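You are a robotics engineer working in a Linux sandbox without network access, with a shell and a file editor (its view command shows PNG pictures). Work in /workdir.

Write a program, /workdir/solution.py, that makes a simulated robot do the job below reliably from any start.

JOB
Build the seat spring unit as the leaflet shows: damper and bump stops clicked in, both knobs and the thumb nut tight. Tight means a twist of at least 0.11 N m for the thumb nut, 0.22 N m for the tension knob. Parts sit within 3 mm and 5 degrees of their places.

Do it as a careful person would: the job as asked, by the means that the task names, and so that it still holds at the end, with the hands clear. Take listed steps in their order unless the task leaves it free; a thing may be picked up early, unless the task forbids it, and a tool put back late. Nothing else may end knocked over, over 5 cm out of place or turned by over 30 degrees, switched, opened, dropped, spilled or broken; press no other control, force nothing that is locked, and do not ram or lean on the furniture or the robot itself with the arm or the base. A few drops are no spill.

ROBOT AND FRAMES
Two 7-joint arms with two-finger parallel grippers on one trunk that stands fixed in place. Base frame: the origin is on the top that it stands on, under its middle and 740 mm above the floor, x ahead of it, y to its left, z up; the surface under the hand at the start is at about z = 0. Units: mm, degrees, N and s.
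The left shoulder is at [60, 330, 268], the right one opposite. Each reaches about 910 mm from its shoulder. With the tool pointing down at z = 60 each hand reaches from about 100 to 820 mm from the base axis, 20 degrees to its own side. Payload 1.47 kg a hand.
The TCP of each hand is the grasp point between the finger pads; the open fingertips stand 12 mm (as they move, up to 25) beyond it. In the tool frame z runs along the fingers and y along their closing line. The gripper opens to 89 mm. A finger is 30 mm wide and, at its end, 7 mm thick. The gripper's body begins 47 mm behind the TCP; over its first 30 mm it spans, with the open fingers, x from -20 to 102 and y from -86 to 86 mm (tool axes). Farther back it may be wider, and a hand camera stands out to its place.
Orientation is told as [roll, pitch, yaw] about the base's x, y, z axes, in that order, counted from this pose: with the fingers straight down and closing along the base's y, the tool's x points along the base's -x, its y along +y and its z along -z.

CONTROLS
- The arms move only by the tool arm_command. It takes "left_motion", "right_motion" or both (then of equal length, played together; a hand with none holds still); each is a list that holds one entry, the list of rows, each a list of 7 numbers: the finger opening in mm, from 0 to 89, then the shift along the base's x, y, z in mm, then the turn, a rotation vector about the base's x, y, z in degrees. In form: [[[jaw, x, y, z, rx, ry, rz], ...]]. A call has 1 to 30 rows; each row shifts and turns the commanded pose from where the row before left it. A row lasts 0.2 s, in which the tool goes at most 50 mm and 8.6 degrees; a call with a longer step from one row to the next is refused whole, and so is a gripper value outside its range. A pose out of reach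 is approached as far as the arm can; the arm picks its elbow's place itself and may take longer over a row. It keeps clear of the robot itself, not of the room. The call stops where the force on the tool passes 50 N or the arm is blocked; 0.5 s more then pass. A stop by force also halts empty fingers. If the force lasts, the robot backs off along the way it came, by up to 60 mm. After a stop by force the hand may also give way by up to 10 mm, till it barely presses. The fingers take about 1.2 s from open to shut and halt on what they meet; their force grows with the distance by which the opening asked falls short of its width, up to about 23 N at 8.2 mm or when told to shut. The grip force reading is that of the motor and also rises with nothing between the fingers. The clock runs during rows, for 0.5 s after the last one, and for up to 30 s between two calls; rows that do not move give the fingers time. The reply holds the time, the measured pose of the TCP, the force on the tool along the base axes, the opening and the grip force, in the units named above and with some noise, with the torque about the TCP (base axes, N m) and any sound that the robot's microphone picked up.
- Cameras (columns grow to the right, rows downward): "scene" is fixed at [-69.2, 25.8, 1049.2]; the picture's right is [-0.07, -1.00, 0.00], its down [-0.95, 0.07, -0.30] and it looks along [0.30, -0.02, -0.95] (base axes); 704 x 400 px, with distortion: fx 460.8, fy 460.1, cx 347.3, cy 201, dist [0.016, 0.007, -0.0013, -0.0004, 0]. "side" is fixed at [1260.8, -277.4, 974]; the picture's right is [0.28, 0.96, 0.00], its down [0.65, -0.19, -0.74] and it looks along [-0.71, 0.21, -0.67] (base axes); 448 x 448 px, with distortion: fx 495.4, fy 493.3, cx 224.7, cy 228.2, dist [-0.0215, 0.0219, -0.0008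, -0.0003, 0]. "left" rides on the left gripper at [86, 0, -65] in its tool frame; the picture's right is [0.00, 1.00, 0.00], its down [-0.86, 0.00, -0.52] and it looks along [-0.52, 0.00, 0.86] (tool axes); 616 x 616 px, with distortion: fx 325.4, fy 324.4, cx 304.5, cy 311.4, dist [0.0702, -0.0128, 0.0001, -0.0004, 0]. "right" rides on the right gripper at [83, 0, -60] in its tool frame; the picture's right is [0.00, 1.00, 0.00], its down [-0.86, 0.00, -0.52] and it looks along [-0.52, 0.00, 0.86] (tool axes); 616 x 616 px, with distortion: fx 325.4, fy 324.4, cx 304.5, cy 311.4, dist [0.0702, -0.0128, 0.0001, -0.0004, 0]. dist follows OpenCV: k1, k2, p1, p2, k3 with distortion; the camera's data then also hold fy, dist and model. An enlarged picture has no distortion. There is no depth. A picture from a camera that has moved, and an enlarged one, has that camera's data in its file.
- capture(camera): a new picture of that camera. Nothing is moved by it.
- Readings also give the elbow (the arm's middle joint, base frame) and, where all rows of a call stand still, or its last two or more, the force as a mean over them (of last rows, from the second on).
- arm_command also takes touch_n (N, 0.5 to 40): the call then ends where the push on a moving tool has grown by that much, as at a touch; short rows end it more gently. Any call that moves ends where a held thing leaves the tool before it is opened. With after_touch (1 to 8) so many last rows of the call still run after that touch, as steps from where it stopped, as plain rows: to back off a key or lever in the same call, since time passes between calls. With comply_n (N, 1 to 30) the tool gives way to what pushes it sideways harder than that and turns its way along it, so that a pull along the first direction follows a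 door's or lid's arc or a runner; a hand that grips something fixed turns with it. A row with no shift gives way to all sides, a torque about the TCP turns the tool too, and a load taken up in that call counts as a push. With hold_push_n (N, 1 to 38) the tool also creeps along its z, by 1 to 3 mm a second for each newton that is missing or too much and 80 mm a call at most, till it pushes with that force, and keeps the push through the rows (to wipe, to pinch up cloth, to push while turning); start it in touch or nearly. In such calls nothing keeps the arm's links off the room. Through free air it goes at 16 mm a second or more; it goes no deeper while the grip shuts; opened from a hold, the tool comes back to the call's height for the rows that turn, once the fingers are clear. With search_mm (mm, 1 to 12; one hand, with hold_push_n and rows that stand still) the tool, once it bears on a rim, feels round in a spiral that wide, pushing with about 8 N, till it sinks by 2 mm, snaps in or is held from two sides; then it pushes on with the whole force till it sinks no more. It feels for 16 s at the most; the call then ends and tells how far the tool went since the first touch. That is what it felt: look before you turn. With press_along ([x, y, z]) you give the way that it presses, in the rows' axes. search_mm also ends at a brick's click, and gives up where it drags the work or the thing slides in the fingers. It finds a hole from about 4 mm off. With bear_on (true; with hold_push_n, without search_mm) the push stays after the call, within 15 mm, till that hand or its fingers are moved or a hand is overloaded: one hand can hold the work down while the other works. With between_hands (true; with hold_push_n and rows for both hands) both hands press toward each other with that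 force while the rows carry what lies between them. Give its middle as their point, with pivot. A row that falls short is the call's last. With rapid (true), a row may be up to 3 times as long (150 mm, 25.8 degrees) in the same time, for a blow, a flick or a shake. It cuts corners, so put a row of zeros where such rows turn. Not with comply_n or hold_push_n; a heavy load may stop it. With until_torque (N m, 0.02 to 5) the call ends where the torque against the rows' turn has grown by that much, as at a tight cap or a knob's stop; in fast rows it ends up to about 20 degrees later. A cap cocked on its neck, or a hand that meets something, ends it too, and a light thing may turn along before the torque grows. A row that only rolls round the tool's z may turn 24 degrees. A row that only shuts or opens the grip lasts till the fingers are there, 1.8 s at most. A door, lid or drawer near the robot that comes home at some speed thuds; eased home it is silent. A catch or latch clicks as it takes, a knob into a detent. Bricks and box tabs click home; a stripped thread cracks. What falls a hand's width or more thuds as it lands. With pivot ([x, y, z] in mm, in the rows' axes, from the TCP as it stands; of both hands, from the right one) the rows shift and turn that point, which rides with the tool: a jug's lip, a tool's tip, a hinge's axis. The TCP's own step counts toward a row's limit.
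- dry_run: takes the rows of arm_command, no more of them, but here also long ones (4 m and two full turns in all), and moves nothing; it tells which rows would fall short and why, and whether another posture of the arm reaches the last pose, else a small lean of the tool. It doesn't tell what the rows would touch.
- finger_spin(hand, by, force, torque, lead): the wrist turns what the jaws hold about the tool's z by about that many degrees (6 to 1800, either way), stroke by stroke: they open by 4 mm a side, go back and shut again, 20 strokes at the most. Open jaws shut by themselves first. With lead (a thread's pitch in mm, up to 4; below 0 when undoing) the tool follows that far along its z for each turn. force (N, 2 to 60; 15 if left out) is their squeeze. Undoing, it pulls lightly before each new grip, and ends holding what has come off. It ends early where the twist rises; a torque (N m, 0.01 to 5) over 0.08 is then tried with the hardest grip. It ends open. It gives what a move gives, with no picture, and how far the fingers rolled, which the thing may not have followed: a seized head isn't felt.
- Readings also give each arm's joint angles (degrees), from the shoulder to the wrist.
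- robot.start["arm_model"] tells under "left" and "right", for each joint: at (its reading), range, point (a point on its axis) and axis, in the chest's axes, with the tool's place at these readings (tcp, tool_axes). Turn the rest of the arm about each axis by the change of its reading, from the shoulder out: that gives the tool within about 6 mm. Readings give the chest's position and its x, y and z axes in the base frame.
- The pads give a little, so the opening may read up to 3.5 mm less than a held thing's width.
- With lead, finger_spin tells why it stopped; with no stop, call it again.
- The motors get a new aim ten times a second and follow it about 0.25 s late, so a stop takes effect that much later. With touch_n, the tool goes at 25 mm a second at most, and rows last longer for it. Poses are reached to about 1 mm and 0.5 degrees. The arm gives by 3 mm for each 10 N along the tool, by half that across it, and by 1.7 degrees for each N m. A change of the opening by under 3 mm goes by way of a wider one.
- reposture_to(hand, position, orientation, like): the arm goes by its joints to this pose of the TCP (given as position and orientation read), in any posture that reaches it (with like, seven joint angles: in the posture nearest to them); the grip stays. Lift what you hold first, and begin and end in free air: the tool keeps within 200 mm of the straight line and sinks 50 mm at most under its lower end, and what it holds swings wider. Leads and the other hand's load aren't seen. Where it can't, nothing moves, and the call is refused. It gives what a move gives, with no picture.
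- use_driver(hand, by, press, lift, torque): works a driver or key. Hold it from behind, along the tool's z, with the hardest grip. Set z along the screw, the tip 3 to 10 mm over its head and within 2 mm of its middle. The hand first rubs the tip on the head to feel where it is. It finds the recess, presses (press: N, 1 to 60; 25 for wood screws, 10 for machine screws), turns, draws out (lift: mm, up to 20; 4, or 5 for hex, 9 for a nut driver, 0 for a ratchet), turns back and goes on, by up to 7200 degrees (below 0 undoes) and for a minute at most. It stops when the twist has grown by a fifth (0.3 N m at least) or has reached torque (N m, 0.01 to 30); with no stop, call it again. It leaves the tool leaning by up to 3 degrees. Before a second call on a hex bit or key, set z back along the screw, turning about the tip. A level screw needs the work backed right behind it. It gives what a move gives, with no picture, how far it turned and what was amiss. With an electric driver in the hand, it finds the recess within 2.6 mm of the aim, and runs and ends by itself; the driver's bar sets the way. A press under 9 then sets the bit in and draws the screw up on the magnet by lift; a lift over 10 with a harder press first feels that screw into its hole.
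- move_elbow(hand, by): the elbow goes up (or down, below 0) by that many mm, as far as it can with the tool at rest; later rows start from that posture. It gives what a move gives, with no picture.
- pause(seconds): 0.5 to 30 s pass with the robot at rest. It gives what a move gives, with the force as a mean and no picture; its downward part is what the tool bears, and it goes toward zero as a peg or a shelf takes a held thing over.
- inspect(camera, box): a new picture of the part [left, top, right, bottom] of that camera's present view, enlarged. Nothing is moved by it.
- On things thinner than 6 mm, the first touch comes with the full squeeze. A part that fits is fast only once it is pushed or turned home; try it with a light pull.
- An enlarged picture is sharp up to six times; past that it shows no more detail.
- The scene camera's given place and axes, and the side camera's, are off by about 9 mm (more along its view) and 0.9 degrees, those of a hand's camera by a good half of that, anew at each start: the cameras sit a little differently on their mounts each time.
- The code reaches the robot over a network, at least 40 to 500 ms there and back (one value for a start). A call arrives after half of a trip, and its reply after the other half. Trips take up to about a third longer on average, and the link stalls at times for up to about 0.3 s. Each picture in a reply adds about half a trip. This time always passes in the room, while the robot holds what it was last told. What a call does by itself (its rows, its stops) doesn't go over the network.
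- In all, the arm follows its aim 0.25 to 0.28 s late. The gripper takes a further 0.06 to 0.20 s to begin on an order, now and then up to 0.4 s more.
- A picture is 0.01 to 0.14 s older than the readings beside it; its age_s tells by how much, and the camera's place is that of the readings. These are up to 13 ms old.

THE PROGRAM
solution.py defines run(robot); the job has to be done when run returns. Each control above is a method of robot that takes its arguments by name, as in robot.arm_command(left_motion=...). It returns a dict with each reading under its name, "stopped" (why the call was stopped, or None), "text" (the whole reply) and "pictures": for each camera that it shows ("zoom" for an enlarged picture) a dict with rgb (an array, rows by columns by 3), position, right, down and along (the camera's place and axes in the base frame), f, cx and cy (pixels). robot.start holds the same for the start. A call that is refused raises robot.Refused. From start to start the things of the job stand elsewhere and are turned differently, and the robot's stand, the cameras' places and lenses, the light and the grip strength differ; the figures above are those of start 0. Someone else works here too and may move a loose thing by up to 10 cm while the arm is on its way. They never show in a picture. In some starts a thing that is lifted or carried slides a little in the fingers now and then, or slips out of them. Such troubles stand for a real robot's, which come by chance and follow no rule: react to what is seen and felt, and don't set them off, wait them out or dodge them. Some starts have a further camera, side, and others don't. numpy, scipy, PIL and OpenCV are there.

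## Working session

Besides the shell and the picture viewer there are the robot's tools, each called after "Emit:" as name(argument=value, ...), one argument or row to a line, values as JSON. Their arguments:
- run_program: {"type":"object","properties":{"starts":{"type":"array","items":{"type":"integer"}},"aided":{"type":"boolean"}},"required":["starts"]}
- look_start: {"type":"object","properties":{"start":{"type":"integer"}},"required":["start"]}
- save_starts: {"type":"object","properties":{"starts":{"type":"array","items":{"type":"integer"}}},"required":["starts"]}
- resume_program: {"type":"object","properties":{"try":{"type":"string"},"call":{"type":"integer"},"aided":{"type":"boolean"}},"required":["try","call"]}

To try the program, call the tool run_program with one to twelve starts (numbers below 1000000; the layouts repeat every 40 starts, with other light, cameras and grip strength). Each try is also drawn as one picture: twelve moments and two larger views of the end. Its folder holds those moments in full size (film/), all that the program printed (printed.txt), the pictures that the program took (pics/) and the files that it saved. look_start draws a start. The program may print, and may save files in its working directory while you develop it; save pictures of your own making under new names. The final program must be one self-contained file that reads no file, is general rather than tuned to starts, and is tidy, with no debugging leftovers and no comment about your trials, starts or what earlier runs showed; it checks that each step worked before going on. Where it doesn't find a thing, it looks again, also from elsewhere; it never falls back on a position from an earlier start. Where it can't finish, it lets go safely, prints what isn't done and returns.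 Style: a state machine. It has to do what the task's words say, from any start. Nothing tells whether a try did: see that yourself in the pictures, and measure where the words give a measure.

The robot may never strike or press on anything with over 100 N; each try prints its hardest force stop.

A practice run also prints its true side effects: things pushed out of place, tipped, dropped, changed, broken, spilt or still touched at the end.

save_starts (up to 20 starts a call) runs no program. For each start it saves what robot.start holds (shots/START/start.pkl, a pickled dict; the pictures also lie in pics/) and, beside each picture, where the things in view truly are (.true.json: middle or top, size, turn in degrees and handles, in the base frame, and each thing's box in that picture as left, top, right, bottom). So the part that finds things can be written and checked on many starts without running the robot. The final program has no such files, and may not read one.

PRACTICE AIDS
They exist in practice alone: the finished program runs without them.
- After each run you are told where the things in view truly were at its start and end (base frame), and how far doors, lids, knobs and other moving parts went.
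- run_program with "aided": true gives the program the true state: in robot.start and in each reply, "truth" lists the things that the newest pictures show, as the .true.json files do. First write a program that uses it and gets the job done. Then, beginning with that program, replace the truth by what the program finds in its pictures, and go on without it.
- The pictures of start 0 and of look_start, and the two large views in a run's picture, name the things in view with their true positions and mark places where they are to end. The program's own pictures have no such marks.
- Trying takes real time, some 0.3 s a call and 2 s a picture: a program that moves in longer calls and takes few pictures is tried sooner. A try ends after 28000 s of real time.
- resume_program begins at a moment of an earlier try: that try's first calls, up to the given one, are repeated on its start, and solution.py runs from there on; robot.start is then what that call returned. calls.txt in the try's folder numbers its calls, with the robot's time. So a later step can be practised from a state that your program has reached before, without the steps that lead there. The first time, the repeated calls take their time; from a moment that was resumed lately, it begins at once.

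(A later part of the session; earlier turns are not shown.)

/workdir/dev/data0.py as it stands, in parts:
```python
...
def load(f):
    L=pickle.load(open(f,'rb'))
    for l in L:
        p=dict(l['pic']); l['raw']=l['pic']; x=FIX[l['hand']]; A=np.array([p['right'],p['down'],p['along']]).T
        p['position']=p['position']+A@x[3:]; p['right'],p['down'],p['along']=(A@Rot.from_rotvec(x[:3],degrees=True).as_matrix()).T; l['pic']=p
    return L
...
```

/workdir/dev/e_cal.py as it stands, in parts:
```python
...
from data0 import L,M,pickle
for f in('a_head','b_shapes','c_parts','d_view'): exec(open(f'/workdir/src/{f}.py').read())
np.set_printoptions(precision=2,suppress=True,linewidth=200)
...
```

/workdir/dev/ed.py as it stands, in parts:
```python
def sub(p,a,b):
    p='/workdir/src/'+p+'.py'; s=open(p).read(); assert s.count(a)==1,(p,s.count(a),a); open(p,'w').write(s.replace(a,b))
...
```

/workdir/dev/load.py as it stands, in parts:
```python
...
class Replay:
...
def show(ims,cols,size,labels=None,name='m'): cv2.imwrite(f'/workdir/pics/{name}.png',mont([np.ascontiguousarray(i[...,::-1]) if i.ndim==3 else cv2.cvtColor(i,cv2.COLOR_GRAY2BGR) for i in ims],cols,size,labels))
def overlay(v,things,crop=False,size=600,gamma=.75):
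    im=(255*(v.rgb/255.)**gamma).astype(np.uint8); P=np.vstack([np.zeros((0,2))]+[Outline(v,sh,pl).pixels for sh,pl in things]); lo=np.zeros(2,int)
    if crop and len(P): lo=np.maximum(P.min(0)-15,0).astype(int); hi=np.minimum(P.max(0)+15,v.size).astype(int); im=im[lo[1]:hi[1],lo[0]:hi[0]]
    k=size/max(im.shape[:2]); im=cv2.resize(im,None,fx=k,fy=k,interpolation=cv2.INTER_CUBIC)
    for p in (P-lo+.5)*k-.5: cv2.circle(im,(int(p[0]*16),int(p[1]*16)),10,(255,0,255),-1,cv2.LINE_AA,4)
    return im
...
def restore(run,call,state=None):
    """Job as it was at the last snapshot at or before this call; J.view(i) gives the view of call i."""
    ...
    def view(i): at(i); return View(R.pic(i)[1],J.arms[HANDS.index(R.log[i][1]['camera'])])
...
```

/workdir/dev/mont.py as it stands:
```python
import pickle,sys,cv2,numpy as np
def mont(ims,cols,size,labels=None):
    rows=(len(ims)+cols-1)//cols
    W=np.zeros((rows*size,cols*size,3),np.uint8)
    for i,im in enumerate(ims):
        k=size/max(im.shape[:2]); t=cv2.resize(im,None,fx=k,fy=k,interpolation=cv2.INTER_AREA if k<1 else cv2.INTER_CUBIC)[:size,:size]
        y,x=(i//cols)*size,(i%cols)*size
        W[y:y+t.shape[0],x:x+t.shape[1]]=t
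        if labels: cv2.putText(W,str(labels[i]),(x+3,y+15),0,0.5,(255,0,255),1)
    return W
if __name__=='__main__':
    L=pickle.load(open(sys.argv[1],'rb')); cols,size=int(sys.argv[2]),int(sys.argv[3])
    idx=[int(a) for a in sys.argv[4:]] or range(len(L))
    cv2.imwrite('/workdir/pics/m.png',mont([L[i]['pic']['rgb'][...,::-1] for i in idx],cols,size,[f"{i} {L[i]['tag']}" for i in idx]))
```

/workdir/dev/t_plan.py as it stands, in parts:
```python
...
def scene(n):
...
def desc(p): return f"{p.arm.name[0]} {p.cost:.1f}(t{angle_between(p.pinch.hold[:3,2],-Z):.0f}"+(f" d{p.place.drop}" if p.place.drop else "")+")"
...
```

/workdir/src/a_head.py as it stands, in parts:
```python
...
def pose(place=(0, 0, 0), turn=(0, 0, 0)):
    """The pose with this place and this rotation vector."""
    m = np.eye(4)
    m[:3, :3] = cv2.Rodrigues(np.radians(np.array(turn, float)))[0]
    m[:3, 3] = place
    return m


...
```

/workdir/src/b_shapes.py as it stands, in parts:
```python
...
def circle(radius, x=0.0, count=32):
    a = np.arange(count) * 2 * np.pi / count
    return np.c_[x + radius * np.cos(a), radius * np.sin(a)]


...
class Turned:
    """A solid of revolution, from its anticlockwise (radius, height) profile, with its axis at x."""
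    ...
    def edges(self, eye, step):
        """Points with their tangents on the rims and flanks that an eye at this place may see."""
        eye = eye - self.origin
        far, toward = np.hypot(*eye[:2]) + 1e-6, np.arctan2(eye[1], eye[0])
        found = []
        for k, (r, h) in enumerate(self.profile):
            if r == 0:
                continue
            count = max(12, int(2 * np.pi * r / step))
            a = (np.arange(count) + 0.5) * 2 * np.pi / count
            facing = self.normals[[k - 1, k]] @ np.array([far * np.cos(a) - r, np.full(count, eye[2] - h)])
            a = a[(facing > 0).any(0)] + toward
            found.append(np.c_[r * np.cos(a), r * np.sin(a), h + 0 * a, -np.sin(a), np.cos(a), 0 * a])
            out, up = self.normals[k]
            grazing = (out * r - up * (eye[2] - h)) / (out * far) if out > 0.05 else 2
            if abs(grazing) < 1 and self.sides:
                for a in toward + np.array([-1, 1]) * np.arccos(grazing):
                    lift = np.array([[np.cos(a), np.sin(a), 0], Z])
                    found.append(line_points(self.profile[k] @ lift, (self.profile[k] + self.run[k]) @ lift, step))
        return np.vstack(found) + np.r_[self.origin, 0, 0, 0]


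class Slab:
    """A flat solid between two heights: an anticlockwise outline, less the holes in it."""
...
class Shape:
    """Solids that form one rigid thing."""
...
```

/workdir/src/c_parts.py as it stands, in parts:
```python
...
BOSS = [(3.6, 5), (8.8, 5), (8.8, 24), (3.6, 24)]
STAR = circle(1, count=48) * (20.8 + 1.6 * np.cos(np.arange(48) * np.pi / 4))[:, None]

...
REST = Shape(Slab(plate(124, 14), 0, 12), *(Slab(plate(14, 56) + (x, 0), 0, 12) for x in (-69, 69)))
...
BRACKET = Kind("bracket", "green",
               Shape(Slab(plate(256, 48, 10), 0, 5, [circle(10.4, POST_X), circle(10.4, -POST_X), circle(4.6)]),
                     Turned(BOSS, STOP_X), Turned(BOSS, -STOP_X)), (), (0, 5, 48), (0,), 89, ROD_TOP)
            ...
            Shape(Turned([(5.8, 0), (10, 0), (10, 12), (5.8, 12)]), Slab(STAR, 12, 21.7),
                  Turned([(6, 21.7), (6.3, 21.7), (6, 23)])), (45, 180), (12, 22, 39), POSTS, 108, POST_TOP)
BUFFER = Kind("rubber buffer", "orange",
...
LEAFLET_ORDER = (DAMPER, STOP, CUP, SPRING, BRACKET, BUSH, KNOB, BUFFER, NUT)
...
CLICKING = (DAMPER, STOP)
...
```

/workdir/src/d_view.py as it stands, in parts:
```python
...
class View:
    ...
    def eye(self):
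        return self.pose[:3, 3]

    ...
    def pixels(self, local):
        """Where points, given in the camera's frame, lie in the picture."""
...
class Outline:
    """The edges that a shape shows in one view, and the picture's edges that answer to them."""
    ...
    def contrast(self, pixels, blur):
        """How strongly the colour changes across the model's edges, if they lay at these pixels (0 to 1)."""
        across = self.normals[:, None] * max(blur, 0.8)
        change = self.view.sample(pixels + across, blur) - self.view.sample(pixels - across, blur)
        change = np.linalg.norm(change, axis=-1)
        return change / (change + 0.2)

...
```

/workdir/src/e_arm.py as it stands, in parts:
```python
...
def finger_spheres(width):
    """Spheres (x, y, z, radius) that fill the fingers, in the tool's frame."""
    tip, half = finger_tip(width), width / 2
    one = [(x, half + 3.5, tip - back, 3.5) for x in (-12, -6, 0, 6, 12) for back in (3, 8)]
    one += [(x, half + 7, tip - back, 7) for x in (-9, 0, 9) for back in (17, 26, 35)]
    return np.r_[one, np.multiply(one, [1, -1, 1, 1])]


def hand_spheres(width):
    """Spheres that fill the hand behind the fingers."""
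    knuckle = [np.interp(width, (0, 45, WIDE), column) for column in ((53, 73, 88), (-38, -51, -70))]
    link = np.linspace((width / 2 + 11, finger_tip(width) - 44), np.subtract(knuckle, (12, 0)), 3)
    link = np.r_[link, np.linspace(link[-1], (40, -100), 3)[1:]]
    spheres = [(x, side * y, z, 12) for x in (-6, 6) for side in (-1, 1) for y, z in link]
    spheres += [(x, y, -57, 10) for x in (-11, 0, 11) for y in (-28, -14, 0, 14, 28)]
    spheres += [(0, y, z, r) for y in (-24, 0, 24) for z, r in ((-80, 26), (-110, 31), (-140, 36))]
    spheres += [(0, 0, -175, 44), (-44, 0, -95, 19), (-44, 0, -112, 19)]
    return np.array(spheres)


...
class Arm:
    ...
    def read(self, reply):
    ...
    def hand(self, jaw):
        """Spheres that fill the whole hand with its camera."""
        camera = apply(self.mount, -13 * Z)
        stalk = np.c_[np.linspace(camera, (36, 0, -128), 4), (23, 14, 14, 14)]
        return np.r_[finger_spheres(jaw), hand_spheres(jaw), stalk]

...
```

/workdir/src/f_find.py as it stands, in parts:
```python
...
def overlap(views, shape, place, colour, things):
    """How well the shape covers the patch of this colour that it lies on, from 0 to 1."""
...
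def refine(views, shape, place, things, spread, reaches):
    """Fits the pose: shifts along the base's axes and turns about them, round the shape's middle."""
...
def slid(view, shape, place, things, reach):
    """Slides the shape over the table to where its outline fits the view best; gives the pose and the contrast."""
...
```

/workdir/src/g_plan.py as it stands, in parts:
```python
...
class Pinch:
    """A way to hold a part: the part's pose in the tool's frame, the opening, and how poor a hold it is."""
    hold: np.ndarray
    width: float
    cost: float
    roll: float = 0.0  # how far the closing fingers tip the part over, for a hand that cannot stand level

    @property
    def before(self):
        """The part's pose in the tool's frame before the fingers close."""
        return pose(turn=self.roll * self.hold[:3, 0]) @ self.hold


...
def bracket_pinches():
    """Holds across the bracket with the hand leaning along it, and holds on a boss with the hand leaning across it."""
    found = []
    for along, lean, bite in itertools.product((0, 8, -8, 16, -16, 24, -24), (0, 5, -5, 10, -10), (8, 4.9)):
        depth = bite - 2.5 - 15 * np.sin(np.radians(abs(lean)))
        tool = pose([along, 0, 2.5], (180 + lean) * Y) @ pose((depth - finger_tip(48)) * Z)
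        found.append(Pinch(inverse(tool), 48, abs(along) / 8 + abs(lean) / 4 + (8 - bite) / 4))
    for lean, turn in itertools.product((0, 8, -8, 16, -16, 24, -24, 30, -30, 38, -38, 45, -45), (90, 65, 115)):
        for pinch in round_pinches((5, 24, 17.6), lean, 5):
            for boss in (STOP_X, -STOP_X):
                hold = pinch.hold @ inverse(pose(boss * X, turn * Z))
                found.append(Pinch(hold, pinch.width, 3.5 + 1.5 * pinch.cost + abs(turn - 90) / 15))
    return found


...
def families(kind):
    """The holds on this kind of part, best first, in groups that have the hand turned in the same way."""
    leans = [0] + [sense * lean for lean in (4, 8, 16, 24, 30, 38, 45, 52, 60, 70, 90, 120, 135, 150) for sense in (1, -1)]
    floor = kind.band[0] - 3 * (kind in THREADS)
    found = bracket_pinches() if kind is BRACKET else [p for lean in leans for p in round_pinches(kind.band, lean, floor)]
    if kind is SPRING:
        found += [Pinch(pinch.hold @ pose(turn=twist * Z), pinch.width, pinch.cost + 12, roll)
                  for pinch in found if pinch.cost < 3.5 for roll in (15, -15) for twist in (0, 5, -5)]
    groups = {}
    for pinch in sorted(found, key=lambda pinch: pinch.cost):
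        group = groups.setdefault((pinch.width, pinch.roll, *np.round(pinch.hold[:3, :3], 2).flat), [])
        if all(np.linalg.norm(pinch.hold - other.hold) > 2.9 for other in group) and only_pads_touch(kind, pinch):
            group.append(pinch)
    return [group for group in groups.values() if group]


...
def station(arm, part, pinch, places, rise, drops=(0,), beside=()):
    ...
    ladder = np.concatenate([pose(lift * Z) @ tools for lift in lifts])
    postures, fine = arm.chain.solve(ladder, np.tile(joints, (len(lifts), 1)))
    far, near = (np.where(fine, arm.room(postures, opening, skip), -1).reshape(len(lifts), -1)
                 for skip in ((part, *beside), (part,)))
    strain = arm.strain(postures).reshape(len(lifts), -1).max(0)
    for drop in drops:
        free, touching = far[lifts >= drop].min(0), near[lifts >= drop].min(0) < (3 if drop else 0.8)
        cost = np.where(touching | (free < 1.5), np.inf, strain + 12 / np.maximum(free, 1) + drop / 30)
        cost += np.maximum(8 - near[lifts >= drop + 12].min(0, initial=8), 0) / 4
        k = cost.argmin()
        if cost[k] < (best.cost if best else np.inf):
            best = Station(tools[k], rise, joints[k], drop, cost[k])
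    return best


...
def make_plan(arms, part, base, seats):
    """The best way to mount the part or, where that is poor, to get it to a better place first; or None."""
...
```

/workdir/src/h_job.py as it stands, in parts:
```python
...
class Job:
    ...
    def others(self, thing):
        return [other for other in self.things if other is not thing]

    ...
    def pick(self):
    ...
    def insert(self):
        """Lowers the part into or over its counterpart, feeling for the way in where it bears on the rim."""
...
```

View /workdir/pics/m.png

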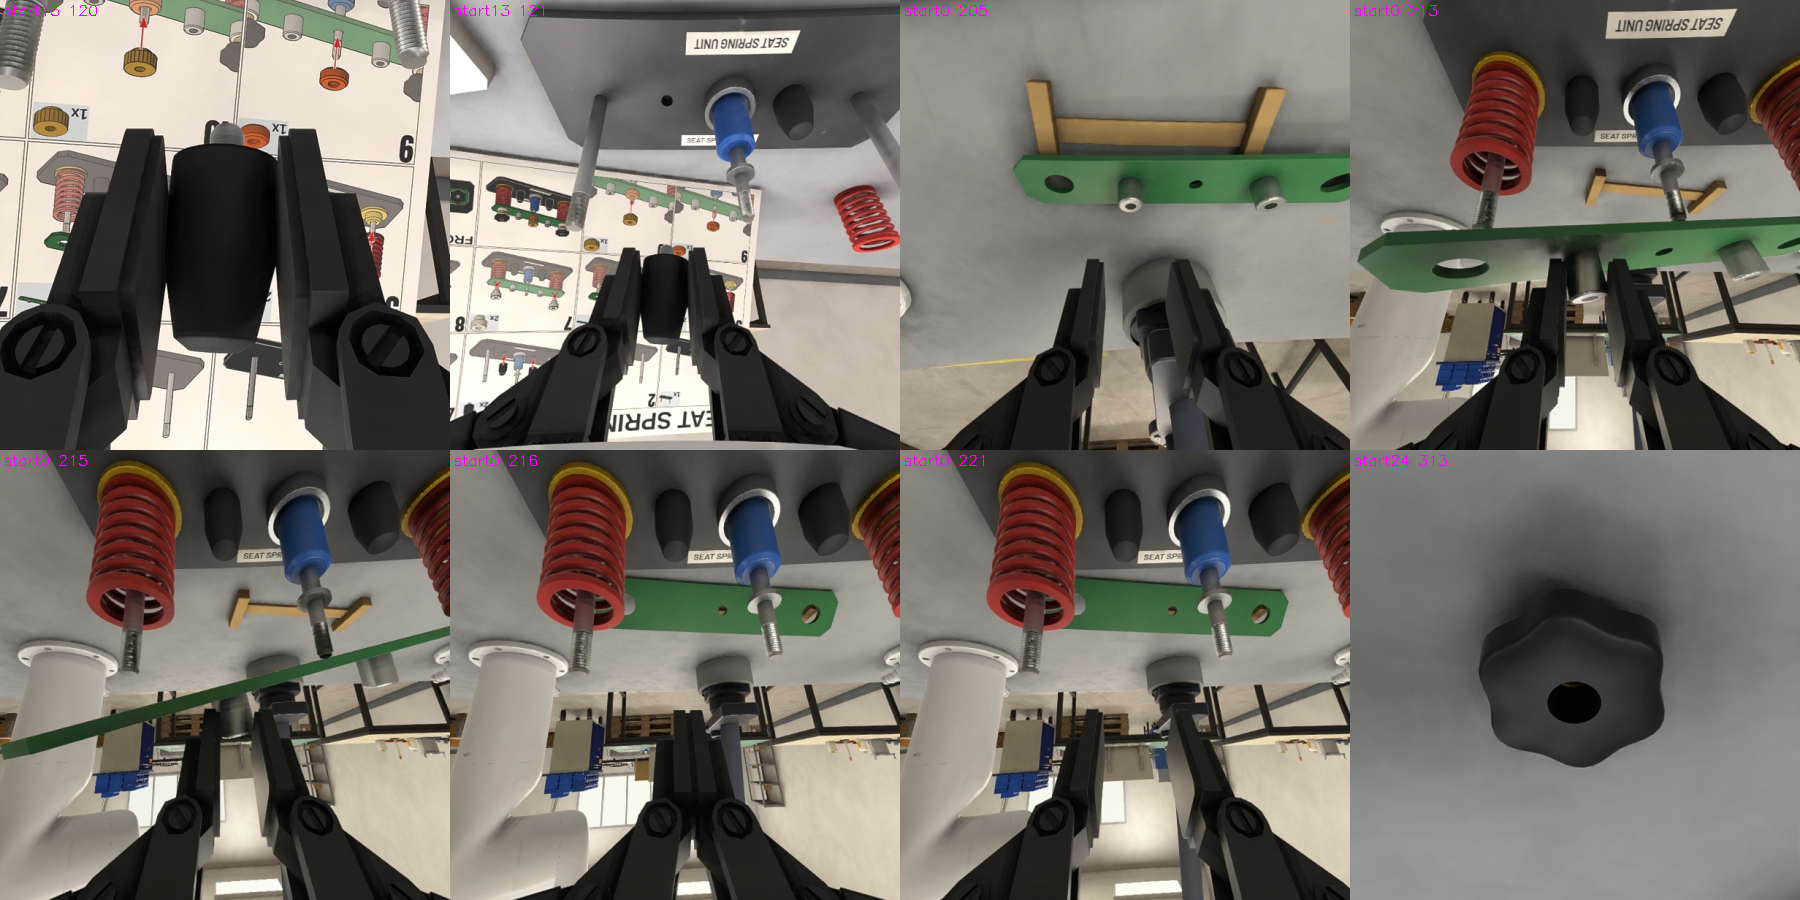

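```bash
cd /workdir; export OMP_NUM_THREADS=1; cat > dev/t_a.py <<'E'
import sys; sys.path.insert(0,'/workdir/dev')
from load import *
ims=[];lab=[]
for run,call in (('013_start24',289),('013_start24',313),('013_start8',366),('013_start8',78),('013_start8',120),('013_start0',105),('013_start24',304),('013_start24',99)):
    J=restore(run,call); v=J.view(call); p=J.part; th=J.others(p)
    pl,sup=refine([v],p.shape,slid(v,p.shape,p.pose,th,10)[0],th,[4,4,0 if p.seat is None else 4,0,0,10],(4,3,2,1.2,.8)); ov=overlap([v],p.shape,pl,p.kind.colour,th)
    print(run,call,p.name,round(sup,2),round(ov,2)); ims.append(overlay(v,[(p.shape,pl)],True,450,.5)); lab.append(str(call))
show(ims,4,450,lab)
E
python dev/t_a.py
```

```text
013_start24 289 tension knob 0.55 0.69
013_start24 313 tension knob 0.51 0.73
013_start8 366 tension knob 0.51 0.88
013_start8 78 bump stop 0.75 0.94
013_start8 120 bump stop 0.75 0.85
013_start0 105 bump stop 0.8 0.9
013_start24 304 tension knob 0.82 0.96
013_start24 99 bump stop 0.0 0.0
```

View /workdir/pics/m.png

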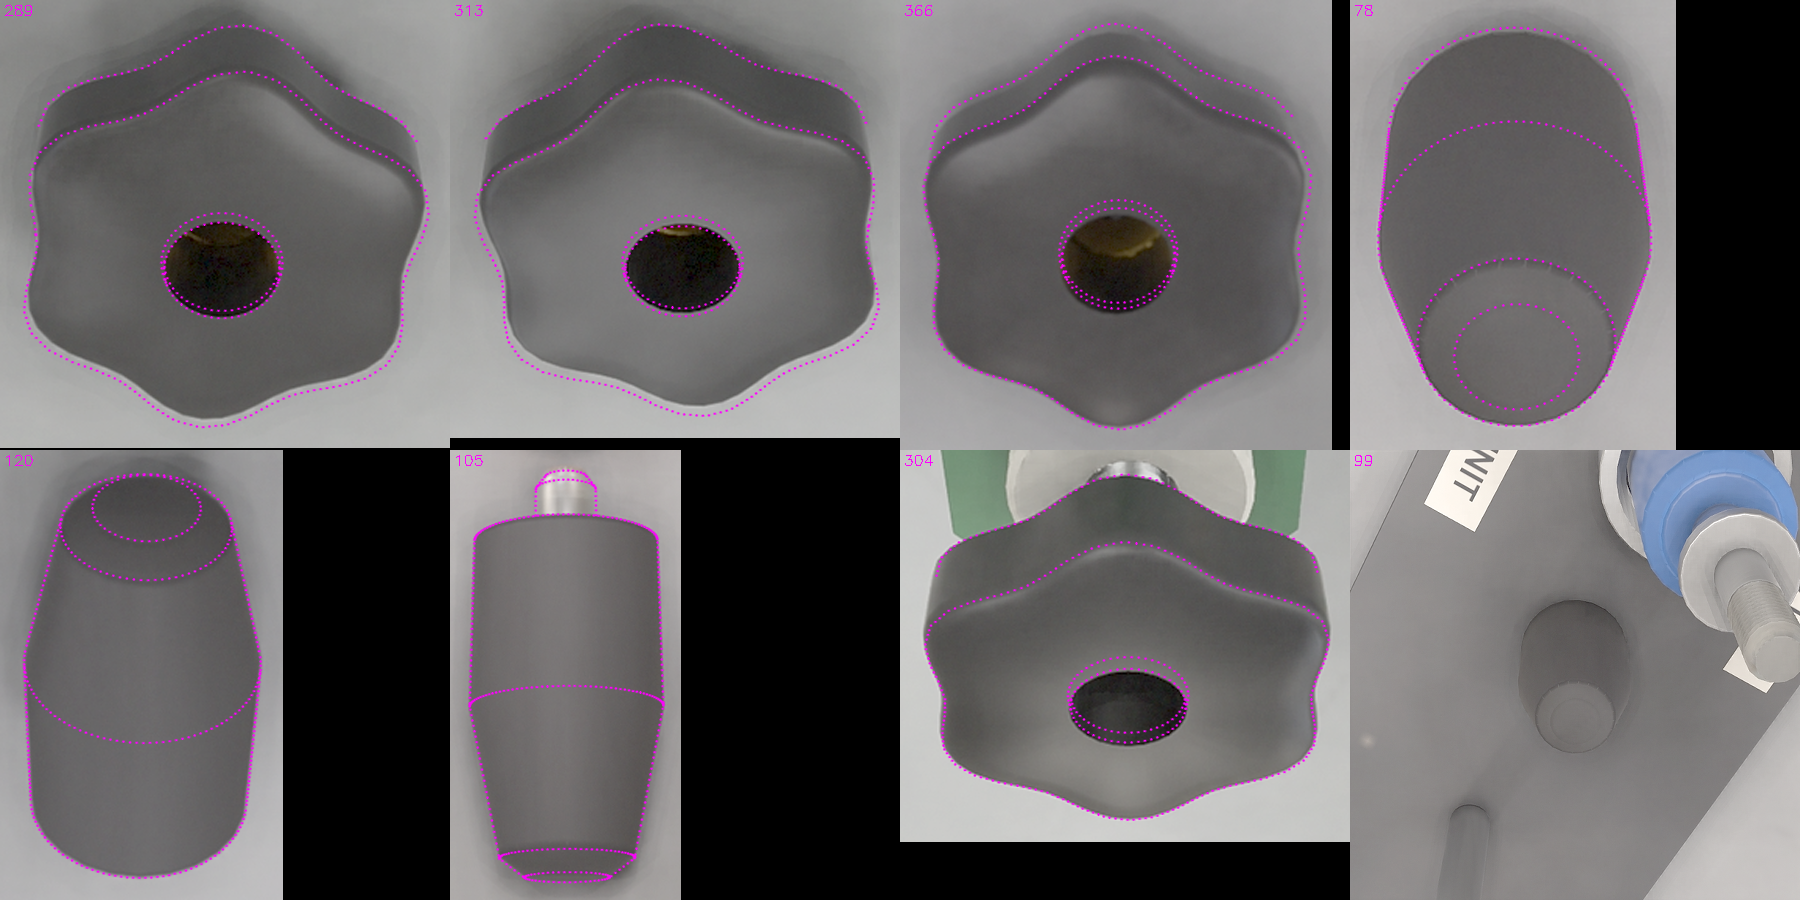

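```bash
cd /workdir; export OMP_NUM_THREADS=1; cat > dev/t_b.py <<'E'
import sys; sys.path.insert(0,'/workdir/dev')
from load import *
from scipy.optimize import minimize
cases=[]
for run,call in (('013_start24',289),('013_start24',313),('013_start8',366),('013_start8',390)):
    J=restore(run,call); v=J.view(call); p=J.part; th=J.others(p)
    pl,sup=refine([v],p.shape,slid(v,p.shape,p.pose,th,10)[0],th,[4,4,0,0,0,10],(4,3,2,1.2,.8)); cases.append([v,pl])
def shape(x):
    R0,amp,zb,zt,hr,hz=x
    star=circle(1,count=48)*(R0+amp*np.cos(np.arange(48)*np.pi/4))[:,None]
    return Shape(Turned([(5.8,0),(10,0),(10,zb),(5.8,zb)]),Slab(star,zb,zt,[circle(hr)]))
def sc(x,refit=False):
    sh=shape(x); t=0
    for c in cases:
        v,pl=c
        if refit: c[1],sup=refine([v],sh,pl,[],[2,2,0,0,0,5],(2,1.2,.8)); print(round(sup,2),end=' ')
        o=Outline(v,sh,c[1]); t+=o.contrast(o.pixels[:,None],.25*o.scale).mean()
    return -t
x=np.array([20.1,1.6,12,21.7,5.8,22])
for it in range(3):
    sc(x,True); r=minimize(sc,x,method='Nelder-Mead',options=dict(maxfev=150,initial_simplex=np.r_[[x],x+.4*np.eye(6)])); x=r.x; print(np.round(x,2).tolist(),r.fun)
sc(x,True); sh=shape(x)
show([overlay(v,[(sh,pl)],True,450,.5) for v,pl in cases],4,450)
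E
python dev/t_b.py
```

```text
0.62 0.67 0.49 0.66 [20.19, 1.46, 11.93, 21.75, 5.07, 23.04] -2.135024309158325
0.79 0.75 0.67 0.63 [20.17, 1.45, 12.1, 21.93, 5.07, 23.26] -2.126959800720215
0.78 0.76 0.66 0.63 [20.14, 1.45, 12.3, 22.12, 5.06, 23.4] -2.1255531311035156
0.79 0.76 0.66 0.64 
```

View /workdir/pics/m.png

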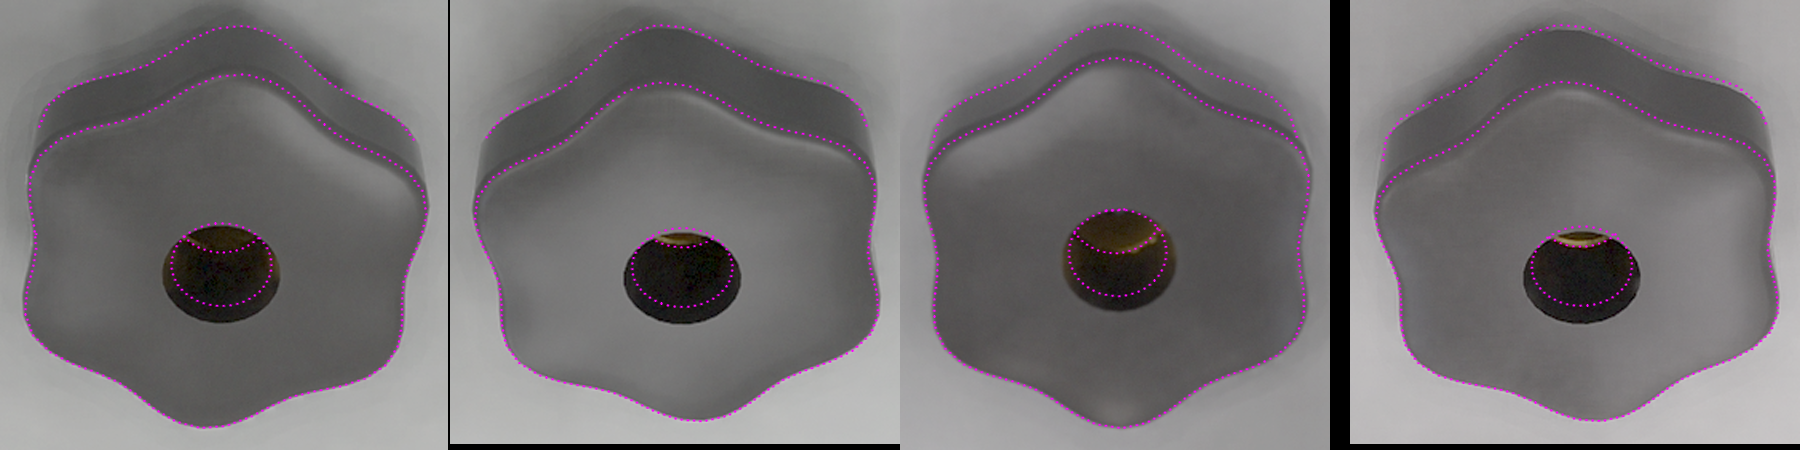

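```bash
cd /workdir; cat dev/t_plan.py; cat dev/fake.py; cat dev/t_parts.py; cat dev/ed.py
```

```text
import sys; sys.path.insert(0,'dev')
from fake import *
TRUTH=pickle.load(open('/workdir/truth_all.pkl','rb'))
TN={'coil spring':'spring','seat bracket':'bracket'}; K={k.name:k for k in LEAFLET_ORDER}
import os
EXTRA=pickle.load(open('/workdir/extra.pkl','rb')) if os.path.exists('/workdir/extra.pkl') else {}
def scene(n):
    r=Fake(n); r.verbose=False; th=[Thing("clamp", CLAMP, pose()), Thing("pole", POLE, pose())]; arms=[Arm(r,h,th) for h in HANDS]; arms[0].other,arms[1].other=arms[::-1]
    for a in arms: a.joints=a.chain.solve(a.around(75,420,520)[None])[0][0]; a.pose=a.around(75,420,520); a.keep_out=a.outline()
    T=list(TRUTH[n]); T+=[t for t in EXTRA.get(n,[]) if t['name'] not in[x['name'] for x in T]]
    for t in T:
        nm=TN.get(t['name'],t['name']); c=np.array(t['centre'],float); P=level([c[0],c[1],t['yaw']])
        if nm=='spring unit base': base=Thing('base',BASE,P); th.append(base)
        elif nm=='parts rack': th.append(Thing(nm,RACK,P))
        elif nm=='bracket rest': th.append(Thing(nm,REST,P))
        elif nm=='leaflet':
            v=unit(np.array([-P[1,0],P[0,0],0])); v*=np.sign(v@(c-base.pose[:3,3])); th.append(Thing(nm,LEAFLET,level([*(c-96.5*v)[:2],bearing(v)])@pose(turn=90*X)))
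        elif nm=='bracket':
            top=t['foot_top_z'][1]; P=pose(c)@pose(turn=t['yaw']*Z)@pose(turn=(-t['tilt'] if t['tilt']>8 else 0)*X)@pose([0,0,-12]); P[2,3]+=max(0,-apply(P,BRACKET.shape.corners)[:,2].min()); th.append(Thing(nm,BRACKET.shape,P,BRACKET))
        else: th.append(Thing(nm,K[nm].shape,resting(K[nm],c,t['tilt'] if t['tilt']>20 else 0,t['yaw']),K[nm]))
    return arms,th,base
def desc(p): return f"{p.arm.name[0]} {p.cost:.1f}(t{angle_between(p.pinch.hold[:3,2],-Z):.0f}"+(f" d{p.place.drop}" if p.place.drop else "")+")"
if __name__=='__main__':
  for k in LEAFLET_ORDER*(len(sys.argv)<2): p=[q for g in families(k) for q in g]; print(k.name,len(p),[(round(angle_between(q.hold[:3,2],-Z)),round(float(q.cost),1),round(float(apply(inverse(q.hold),finger_tip(q.width)*Z)[2]),1)) for q in p[:4]])
  for n in map(int,sys.argv[1:]):
    arms,th,base=scene(n); t=time.time(); out=[]
    for k in LEAFLET_ORDER:
        seats=list(k.seats)
        for part in [x for x in th if x.kind is k]:
            d=''
            for i in range(3):
                p=make_plan(arms,part,base,seats); d+=' '+(desc(p) if p else 'NONE')
                if not p or p.seat is not None: break
                part.pose=p.place.tool@p.pinch.hold; d+=' >'
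            seat=p.seat if p and p.seat is not None else seats[0]; seats.remove(seat)
            if not p or p.cost>5.5 or '>' in d: out.append(k.name.split()[-1]+d)
            part.pose=base.pose@pose([seat,0,k.height]); part.seat=seat
            if k in THREADS:
                P=part.pose; part.pose=shifted(P,THREADS[k][2]*Z); p=plan_regrip(arms,part); part.pose=P
                if not p or p.cost>4: out.append('spin '+(desc(p) if p else 'NONE'))
    print(n,' | '.join(out),f'{time.time()-t:.0f}s',flush=True)
import pickle,sys,time,glob
for f in sorted(glob.glob('/workdir/src/*.py')): exec(open(f).read())
np.set_printoptions(precision=1,suppress=True,linewidth=200)
class Fake:
    class Refused(Exception): pass
    def __init__(s,n):
        s.start=pickle.load(open(f'/workdir/shots/{n}/start.pkl','rb')); s.r=dict(s.start); s.n=0; s.verbose=True
        s.ch={h:Chain(s.start['arm_model'][h],pose([0,0,268]),1 if h=='left' else -1) for h in HANDS}
    def put(s,h,q):
        T=s.ch[h].forward(q[None])[0][0]; s.r=dict(s.r); s.r[h+'_joint angles']=np.degrees(q); s.r[h+'_position']=T[:3,3]
        s.r[h+'_orientation']=Rotation.from_matrix(T[:3,:3]*[-1,1,-1]).as_euler('xyz',degrees=True); s.n+=1; return s.r
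    def reposture_to(s,hand,position,orientation,like):
        if s.verbose: print(hand,np.array(position),np.array(orientation),np.array(like))
        return s.put(hand,np.radians(like))
    def arm_command(s,**k):
        for h in HANDS:
            if h+'_motion' in k:
                o=s.r[h+'_orientation']; T=tool_pose(s.r[h+'_position'],o[2],o[1],o[0])
                for r in k[h+'_motion'][0]: T[:3,3]+=r[1:4]; T[:3,:3]=pose(turn=r[4:])[:3,:3]@T[:3,:3]
                s.put(h,s.ch[h].solve(T[None],np.radians(s.r[h+'_joint angles']))[0][0]); s.r[h+'_width']=r[0]
        return s.r
    def capture(s,camera): return s.start
if __name__=='__main__':
    exec(open(sys.argv[1]).read())
    for n in sys.argv[2:]:
        t=time.time(); run(Fake(n)); print(time.time()-t)
import sys; sys.path.insert(0,'dev')
from load import *
TN={'spring':'coil spring','bracket':'seat bracket','rack':'parts rack','rest':'bracket rest'}
def note(*a): pass
def world(R,upto=None):
    V=R.views(); J=Job(R); 
    first=next((v.i for v in V if v.focal[0]>340),1e9) if upto is None else upto
    V=[v for v in V if v.i<first]
    for v in V: v.arm=J.arms[HANDS.index(v.arm.name)]
    f=R.d+'/cache.pkl'
    if not os.path.exists(f):
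        base=find_base(V[:4])
        for a in J.arms: base,s=calibrate(a,[v for v in V[:4] if v.arm is a],base)
        L=find_leaflet(V[:4],base)
        for a in J.arms: base,s=calibrate(a,[v for v in V if v.arm is a][:6],base)
        pickle.dump((base,L,[(a.mount,a.white) for a in J.arms]),open(f,'wb'))
    base,L,M=pickle.load(open(f,'rb'))
    for a,m in zip(J.arms,M): a.mount,a.white=m
    J.base=Thing('base',BASE,base); J.things+=[J.base,Thing('leaflet',LEAFLET,L)]; J.views=V
    return J
if __name__=='__main__':
  for n in sys.argv[1:]:
    R=Replay(n); J=world(R); T=TRUTH[R.layout]; t=time.time(); k=len(J.things); J.spot_things(.35); out=[]
    for p in J.things[k:]:
        d=min([(np.linalg.norm(p.middle[:2]-q['centre'][:2]),q['tilt']) for q in T if q['name']==TN.get(p.name,p.name)] or [(-1,0)]); tl=angle_between(p.pose[:3,2],Z)
        out.append(f"{p.name.split()[-1]} {getattr(p,'score',0):.2f} d{d[0]:.0f}"+(f' TILT{tl:.0f}/{d[1]:.0f}' if abs(tl-d[1])>8 else ''))
    print(n,len(out),' | '.join(out),f'{time.time()-t:.0f}s')
def sub(p,a,b):
    p='/workdir/src/'+p+'.py'; s=open(p).read(); assert s.count(a)==1,(p,s.count(a),a); open(p,'w').write(s.replace(a,b))
def cut(p,a,b,new):
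    p='/workdir/src/'+p+'.py'; s=open(p).read(); i=s.index(a); j=s.index(b,i) if b else len(s); open(p,'w').write(s[:i]+new+s[j:])
```

```bash
cd /workdir; export OMP_NUM_THREADS=1; cat > dev/t_br.py <<'E'
import sys; sys.path.insert(0,'dev')
from t_plan import *
for n in map(int,sys.argv[1:]):
    arms,th,base=scene(n); t=time.time()
    for k in LEAFLET_ORDER[:4]:
        for part,seat in zip([x for x in th if x.kind is k],k.seats): part.pose=base.pose@pose([seat,0,k.height]); part.seat=seat
    part=[x for x in th if x.kind is BRACKET][0]; d=f'tilt {part.tilt:.0f} z{part.pose[2,3]:.0f} rest {[round(float(np.linalg.norm((x.middle-part.middle)[:2]))) for x in th if x.shape is REST]}'
    for i in range(3):
        p=make_plan(arms,part,base,[0]); d+=' '+(desc(p)+f' w{p.pinch.width} pc{p.pinch.cost:.1f} pick{p.pick.cost:.1f}' if p else 'NONE')
        if not p or p.seat is not None: break
        part.pose=p.place.tool@p.pinch.hold; d+=' >'
    print(n,d,f'{time.time()-t:.0f}s',flush=True)
E
python dev/t_br.py $(seq 0 19) > /tmp/a.txt & python dev/t_br.py $(seq 20 39) > /tmp/b.txt; wait; cat /tmp/a.txt /tmp/b.txt
```

```text
0 tilt 24 z11 rest [] l 9.0(t30) w17.6 pc7.8 pick0.8 5s
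1 tilt 0 z3 rest [] r 7.6(t8) w17.6 pc5.2 pick2.0 1s
2 tilt 0 z2 rest [] r 2.6(t0) w48 pc0.8 pick1.4 0s
3 tilt 0 z2 rest [] l 8.3(t16) w17.6 pc6.1 pick1.8 35s
4 tilt 0 z0 rest [] l 6.8(t8) w17.6 pc4.7 pick1.8 0s
5 tilt 0 z3 rest [71] r 1.8(t0) w48 pc0.8 pick0.7 0s
6 tilt 14 z11 rest [] l 3.1(t0) w48 pc0.0 pick2.7 1s
7 tilt 0 z0 rest [121] l 4.1(t10) w48 pc3.3 pick0.4 0s
8 tilt 0 z0 rest [184] l 4.5(t0) w17.6 pc3.6 pick0.4 0s
9 tilt 0 z0 rest [160] l 4.5(t0) w17.6 pc3.6 pick0.4 0s
10 tilt 0 z12 rest [50] l 1.7(t0) w48 pc0.0 pick1.3 0s
11 tilt 0 z6 rest [106] r 2.2(t0) w48 pc0.0 pick1.8 0s
12 tilt 0 z2 rest [96] l 1.6(t0) w48 pc0.8 pick0.4 0s
13 tilt 0 z0 rest [] r 4.6(t10) w48 pc3.3 pick0.9 0s
14 tilt 0 z3 rest [] l 6.8(t8) w17.6 pc4.7 pick1.8 0s
15 tilt 0 z0 rest [] r 4.2(t10) w48 pc3.3 pick0.5 0s
16 tilt 0 z0 rest [] r 4.5(t0) w17.6 pc3.6 pick0.4 0s
17 tilt 0 z0 rest [124] l 4.6(t0) w17.6 pc3.6 pick0.5 0s
18 tilt 0 z9 rest [100] r 1.1(t0) w48 pc0.0 pick0.7 0s
19 tilt 0 z6 rest [] r 2.1(t0) w48 pc0.0 pick1.7 0s
20 tilt 0 z9 rest [] l 0.8(t0) w48 pc0.0 pick0.4 3s
21 tilt 0 z12 rest [] l 0.8(t0) w48 pc0.0 pick0.4 0s
22 tilt 0 z0 rest [] l 4.1(t10) w48 pc3.3 pick0.4 0s
23 tilt 0 z9 rest [] l 0.9(t0) w48 pc0.0 pick0.5 0s
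24 tilt 0 z0 rest [] l 8.1(t16) w17.6 pc6.1 pick1.7 1s
25 tilt 0 z12 rest [] l 0.9(t0) w48 pc0.0 pick0.5 0s
26 tilt 0 z12 rest [] l 0.8(t0) w48 pc0.0 pick0.4 0s
27 tilt 13 z8 rest [] r 2.1(t0) w48 pc0.8 pick0.9 0s
28 tilt 0 z2 rest [] r 2.7(t0) w48 pc0.8 pick1.6 0s
29 tilt 0 z2 rest [] r 5.6(t8) w17.6 pc4.7 pick0.6 0s
30 tilt 0 z7 rest [] r 4.6(t10) w48 pc2.5 pick1.7 0s
31 tilt 0 z2 rest [97] l 1.6(t0) w48 pc0.8 pick0.4 0s
32 tilt 0 z0 rest [] l 8.0(t10) w48 pc4.3 pick3.3 2s
33 tilt 10 z7 rest [] l 1.7(t0) w48 pc0.8 pick0.5 0s
34 tilt 0 z12 rest [43] l 1.6(t0) w48 pc0.8 pick0.4 0s
35 tilt 0 z12 rest [] l 4.5(t0) w17.6 pc3.6 pick0.4 3s
36 tilt 0 z0 rest [] r 6.1(t0) w17.6 pc5.3 pick0.4 0s
37 tilt 16 z7 rest [] l 5.3(t0) w17.6 pc3.6 pick1.2 0s
38 tilt 18 z8 rest [124] l 4.5(t0) w17.6 pc3.6 pick0.4 0s
39 tilt 0 z12 rest [] l 0.9(t0) w48 pc0.0 pick0.5 0s
```

```bash
cd /workdir; cp -r src src_run013
cat > /tmp/e1.py <<'E'
exec(open('/workdir/dev/ed.py').read())
# smooth shoulders show no edge
sub('b_shapes','''            a = a[(facing > 0).any(0)] + toward
''','''            smooth = self.normals[k - 1] @ self.normals[k] > 0.81
            a = a[(facing > 0).any(0) & ~(smooth & (facing > 0).all(0))] + toward
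''')
sub('c_parts','(20.8 + 1.6 * np.cos','(20.2 + 1.45 * np.cos')
sub('c_parts','''Turned([(6, 21.7), (6.3, 21.7), (6, 23)])), (45, 180)''','''Turned([(0, 21.7), (6, 23.2), (0, 23.2)], sides=False)), (45, 90, 180)''')
sub('e_arm','for back in (3, 8)]','for back in (3.5, 8.5)]')
sub('e_arm','''    spheres += [(x, y, -57, 10) for x in (-11, 0, 11) for y in (-28, -14, 0, 14, 28)]
''','''    spheres += [(0, y, -57, 10) for y in (-28, -14, 0, 14, 28)]
    spheres += [(x, y, -52, 6) for x in (-16, 16) for y in range(-32, 33, 8)]
''')
sub('e_arm','''        """Spheres that fill the whole hand with its camera."""''','''        """Spheres that fill the whole hand with its camera, with a margin behind the fingers."""''')
sub('e_arm','return np.r_[finger_spheres(jaw), hand_spheres(jaw), stalk]','return np.r_[finger_spheres(jaw), np.r_[hand_spheres(jaw), stalk] + (0, 0, 0, 2)]')
sub('g_plan','''        cost += np.maximum(8 - near[lifts >= drop + 12].min(0, initial=8), 0) / 4
''','''        cost += np.maximum(8 - near[lifts >= drop + 12].min(0, initial=8), 0) / 4
        cost += np.maximum(3 - near[lifts >= drop].min(0), 0) * (2 if part.kind in CLICKING else 0.5)
''')
sub('g_plan','''    roll: float = 0.0  # how far''','''    slack: float = 2.0  # how far short of it the fingers may stop and still get a grip
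    roll: float = 0.0  # how far''')
sub('g_plan','pinch.cost + 12, roll)','pinch.cost + 12, roll=roll)')
sub('g_plan','(0, 5, -5, 10, -10), (8, 4.9)):','(0, 5, -5, 10, -10), (15, 11, 8, 4.9)):')
sub('g_plan','abs(along) / 8 + abs(lean) / 4 + (8 - bite) / 4))','abs(along) / 8 + abs(lean) / 4 + (15 - bite) / 6, max(bite - 4.5, 2)))')
sub('g_plan','3.5 + 1.5 * pinch.cost + abs(turn - 90) / 15','6 + 2 * pinch.cost + abs(turn - 90) / 15')
E
python /tmp/e1.py; export OMP_NUM_THREADS=1; python dev/t_plan.py; python dev/t_br.py $(seq 0 19) > /tmp/a.txt & python dev/t_br.py $(seq 20 39) > /tmp/b.txt; wait; cat /tmp/a.txt /tmp/b.txt
```

```text
damper 507 [(0, 1.1, 42.0), (4, 1.4, 42.0), (4, 1.7, 40.8), (4, 1.8, 42.4)]
bump stop 580 [(0, 0.0, 10.5), (0, 0.1, 13.5), (0, 0.7, 16.5), (0, 1.6, 20.5)]
spring cup 51 [(0, 1.1, 6.0), (4, 1.9, 8.0), (4, 2.1, 6.8), (4, 2.3, 8.4)]
spring 1606 [(0, 0.0, 54.0), (0, 0.1, 57.0), (0, 0.7, 60.0), (0, 1.6, 64.0)]
bracket 944 [(0, 0.0, -10.0), (0, 0.7, -6.0), (0, 1.0, -10.0), (0, 1.0, -10.0)]
guide bush 506 [(0, 0.7, 15.0), (0, 1.6, 19.0), (4, 1.0, 15.0), (4, 1.4, 15.4)]
tension knob 498 [(0, 0.8, 10.0), (0, 1.6, 14.0), (4, 1.1, 10.0), (4, 1.5, 10.4)]
rubber buffer 454 [(0, 1.1, 1.5), (4, 1.4, 1.5), (4, 1.8, 1.9), (4, 1.8, 1.1)]
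thumb nut 532 [(0, 0.7, 5.0), (0, 1.6, 9.0), (4, 0.7, 2.0), (4, 1.0, 5.0)]
0 tilt 24 z11 rest [] l 13.1(t30) w17.6 pc11.8 pick0.9 8s
1 tilt 0 z3 rest [] r 10.6(t8) w17.6 pc8.3 pick2.0 6s
2 tilt 0 z2 rest [] r 3.5(t0) w48 pc1.7 pick1.4 0s
3 tilt 0 z2 rest [] l 10.8(t16) w17.6 pc8.7 pick1.7 36s
4 tilt 0 z0 rest [] l 9.7(t8) w17.6 pc7.5 pick1.8 1s
5 tilt 0 z3 rest [71] r 2.8(t0) w48 pc1.7 pick0.7 0s
6 tilt 14 z11 rest [] l 5.6(t0) w48 pc1.2 pick4.1 2s
7 tilt 0 z0 rest [121] l 2.5(t0) w48 pc1.7 pick0.4 0s
8 tilt 0 z0 rest [184] r 4.2(t0) w48 pc1.7 pick2.1 0s
9 tilt 0 z0 rest [160] r 4.0(t0) w48 pc1.7 pick2.0 0s
10 tilt 0 z12 rest [50] l 2.4(t0) w48 pc0.0 pick2.0 0s
11 tilt 0 z6 rest [106] r 3.4(t0) w48 pc1.2 pick1.8 0s
12 tilt 0 z2 rest [96] l 2.5(t0) w48 pc1.7 pick0.4 0s
13 tilt 0 z0 rest [] r 5.0(t0) w48 pc3.7 pick0.9 1s
14 tilt 0 z3 rest [] l 9.7(t8) w17.6 pc7.5 pick1.8 1s
15 tilt 0 z0 rest [] r 2.5(t0) w48 pc1.7 pick0.4 0s
16 tilt 0 z0 rest [] r 3.7(t0) w48 pc1.7 pick1.7 0s
17 tilt 0 z0 rest [124] l 7.0(t0) w17.6 pc6.0 pick0.6 1s
18 tilt 0 z9 rest [100] r 1.8(t0) w48 pc0.7 pick0.7 0s
19 tilt 0 z6 rest [] r 3.3(t0) w48 pc1.2 pick1.7 0s
20 tilt 0 z9 rest [] l 1.5(t0) w48 pc0.7 pick0.4 3s
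21 tilt 0 z12 rest [] l 0.9(t0) w48 pc0.0 pick0.5 0s
22 tilt 0 z0 rest [] l 4.1(t5) w48 pc2.9 pick0.8 0s
23 tilt 0 z9 rest [] l 1.6(t0) w48 pc0.7 pick0.5 0s
24 tilt 0 z0 rest [] l 10.6(t16) w17.6 pc8.7 pick1.6 2s
25 tilt 0 z12 rest [] l 0.9(t0) w48 pc0.0 pick0.5 0s
26 tilt 0 z12 rest [] l 0.8(t0) w48 pc0.0 pick0.4 0s
27 tilt 13 z8 rest [] r 3.0(t0) w48 pc1.7 pick0.9 0s
28 tilt 0 z2 rest [] r 4.0(t0) w48 pc1.7 pick2.0 0s
29 tilt 0 z2 rest [] r 8.9(t8) w17.6 pc7.5 pick1.0 1s
30 tilt 0 z7 rest [] r 6.0(t10) w48 pc3.2 pick2.5 0s
31 tilt 0 z2 rest [97] l 2.5(t0) w48 pc1.7 pick0.4 0s
32 tilt 0 z0 rest [] l 8.9(t10) w48 pc5.2 pick3.3 1s
33 tilt 10 z7 rest [] l 2.6(t0) w48 pc1.7 pick0.5 0s
34 tilt 0 z12 rest [43] l 2.6(t0) w48 pc1.0 pick1.2 0s
35 tilt 0 z12 rest [] r 5.3(t0) w48 pc3.0 pick1.9 3s
36 tilt 0 z0 rest [] r 8.4(t0) w48 pc2.7 pick5.4 1s
37 tilt 16 z7 rest [] l 7.6(t0) w17.6 pc6.0 pick1.2 0s
38 tilt 18 z8 rest [124] l 6.8(t0) w17.6 pc6.0 pick0.4 0s
39 tilt 0 z12 rest [] l 0.9(t0) w48 pc0.0 pick0.5 0s
```

```bash
cd /workdir; python - <<'E'
import pickle
for run,idx in (('013_start13',(100,126,127,128)),('013_start8',(72,135,201))):
    L=pickle.load(open(f'runs/{run}/log.pkl','rb'))
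    for i in idx: print(i,L[i][2]['text'].split('chest axes')[1][60:].replace('\n',' | '), L[i][2].get('left_torque'),L[i][2].get('right_torque'))
E
```

```text
100 an, tilt: [2.4, 62.2] | stopped in row 5 (left hand): the force on the tool changed by as much as was asked; the commanded pose now lies on the row's line, as far along as the tool got [0.0, -0.01, -0.01] [-0.01, -0.03, -0.02]
126  | head pan, tilt: [2.4, 62.2] [-0.02, 0.0, -0.02] [0.06, 0.15, 0.02]
127 an, tilt: [2.4, 62.2] | stops so far: 1, the hardest at 51 N | stopped in row 7 (right hand): the force on the tool passed its limit at 51 N (the readings are from after the stop); the commanded pose is now the measured one [-0.01, -0.01, 0.02] [0.01, 0.05, 0.01]
128 an, tilt: [2.4, 62.2] | stops so far: 1, the hardest at 51 N [0.01, -0.02, 0.0] [-0.01, -0.03, -0.01]
72  | heard: snap [0.01, -0.02, 0.03] [-0.16, 0.18, 0.02]
135  [0.26, -0.06, 0.01] [0.01, 0.01, -0.02]
201  snap | stops so far: 4, the hardest at 50 N | stopped in row 2 (left hand): it sank and bears again, or is held from two sides; the commanded pose is now the measured one [0.1, 0.0, 0.02] [0.0, 0.05, 0.01]
```

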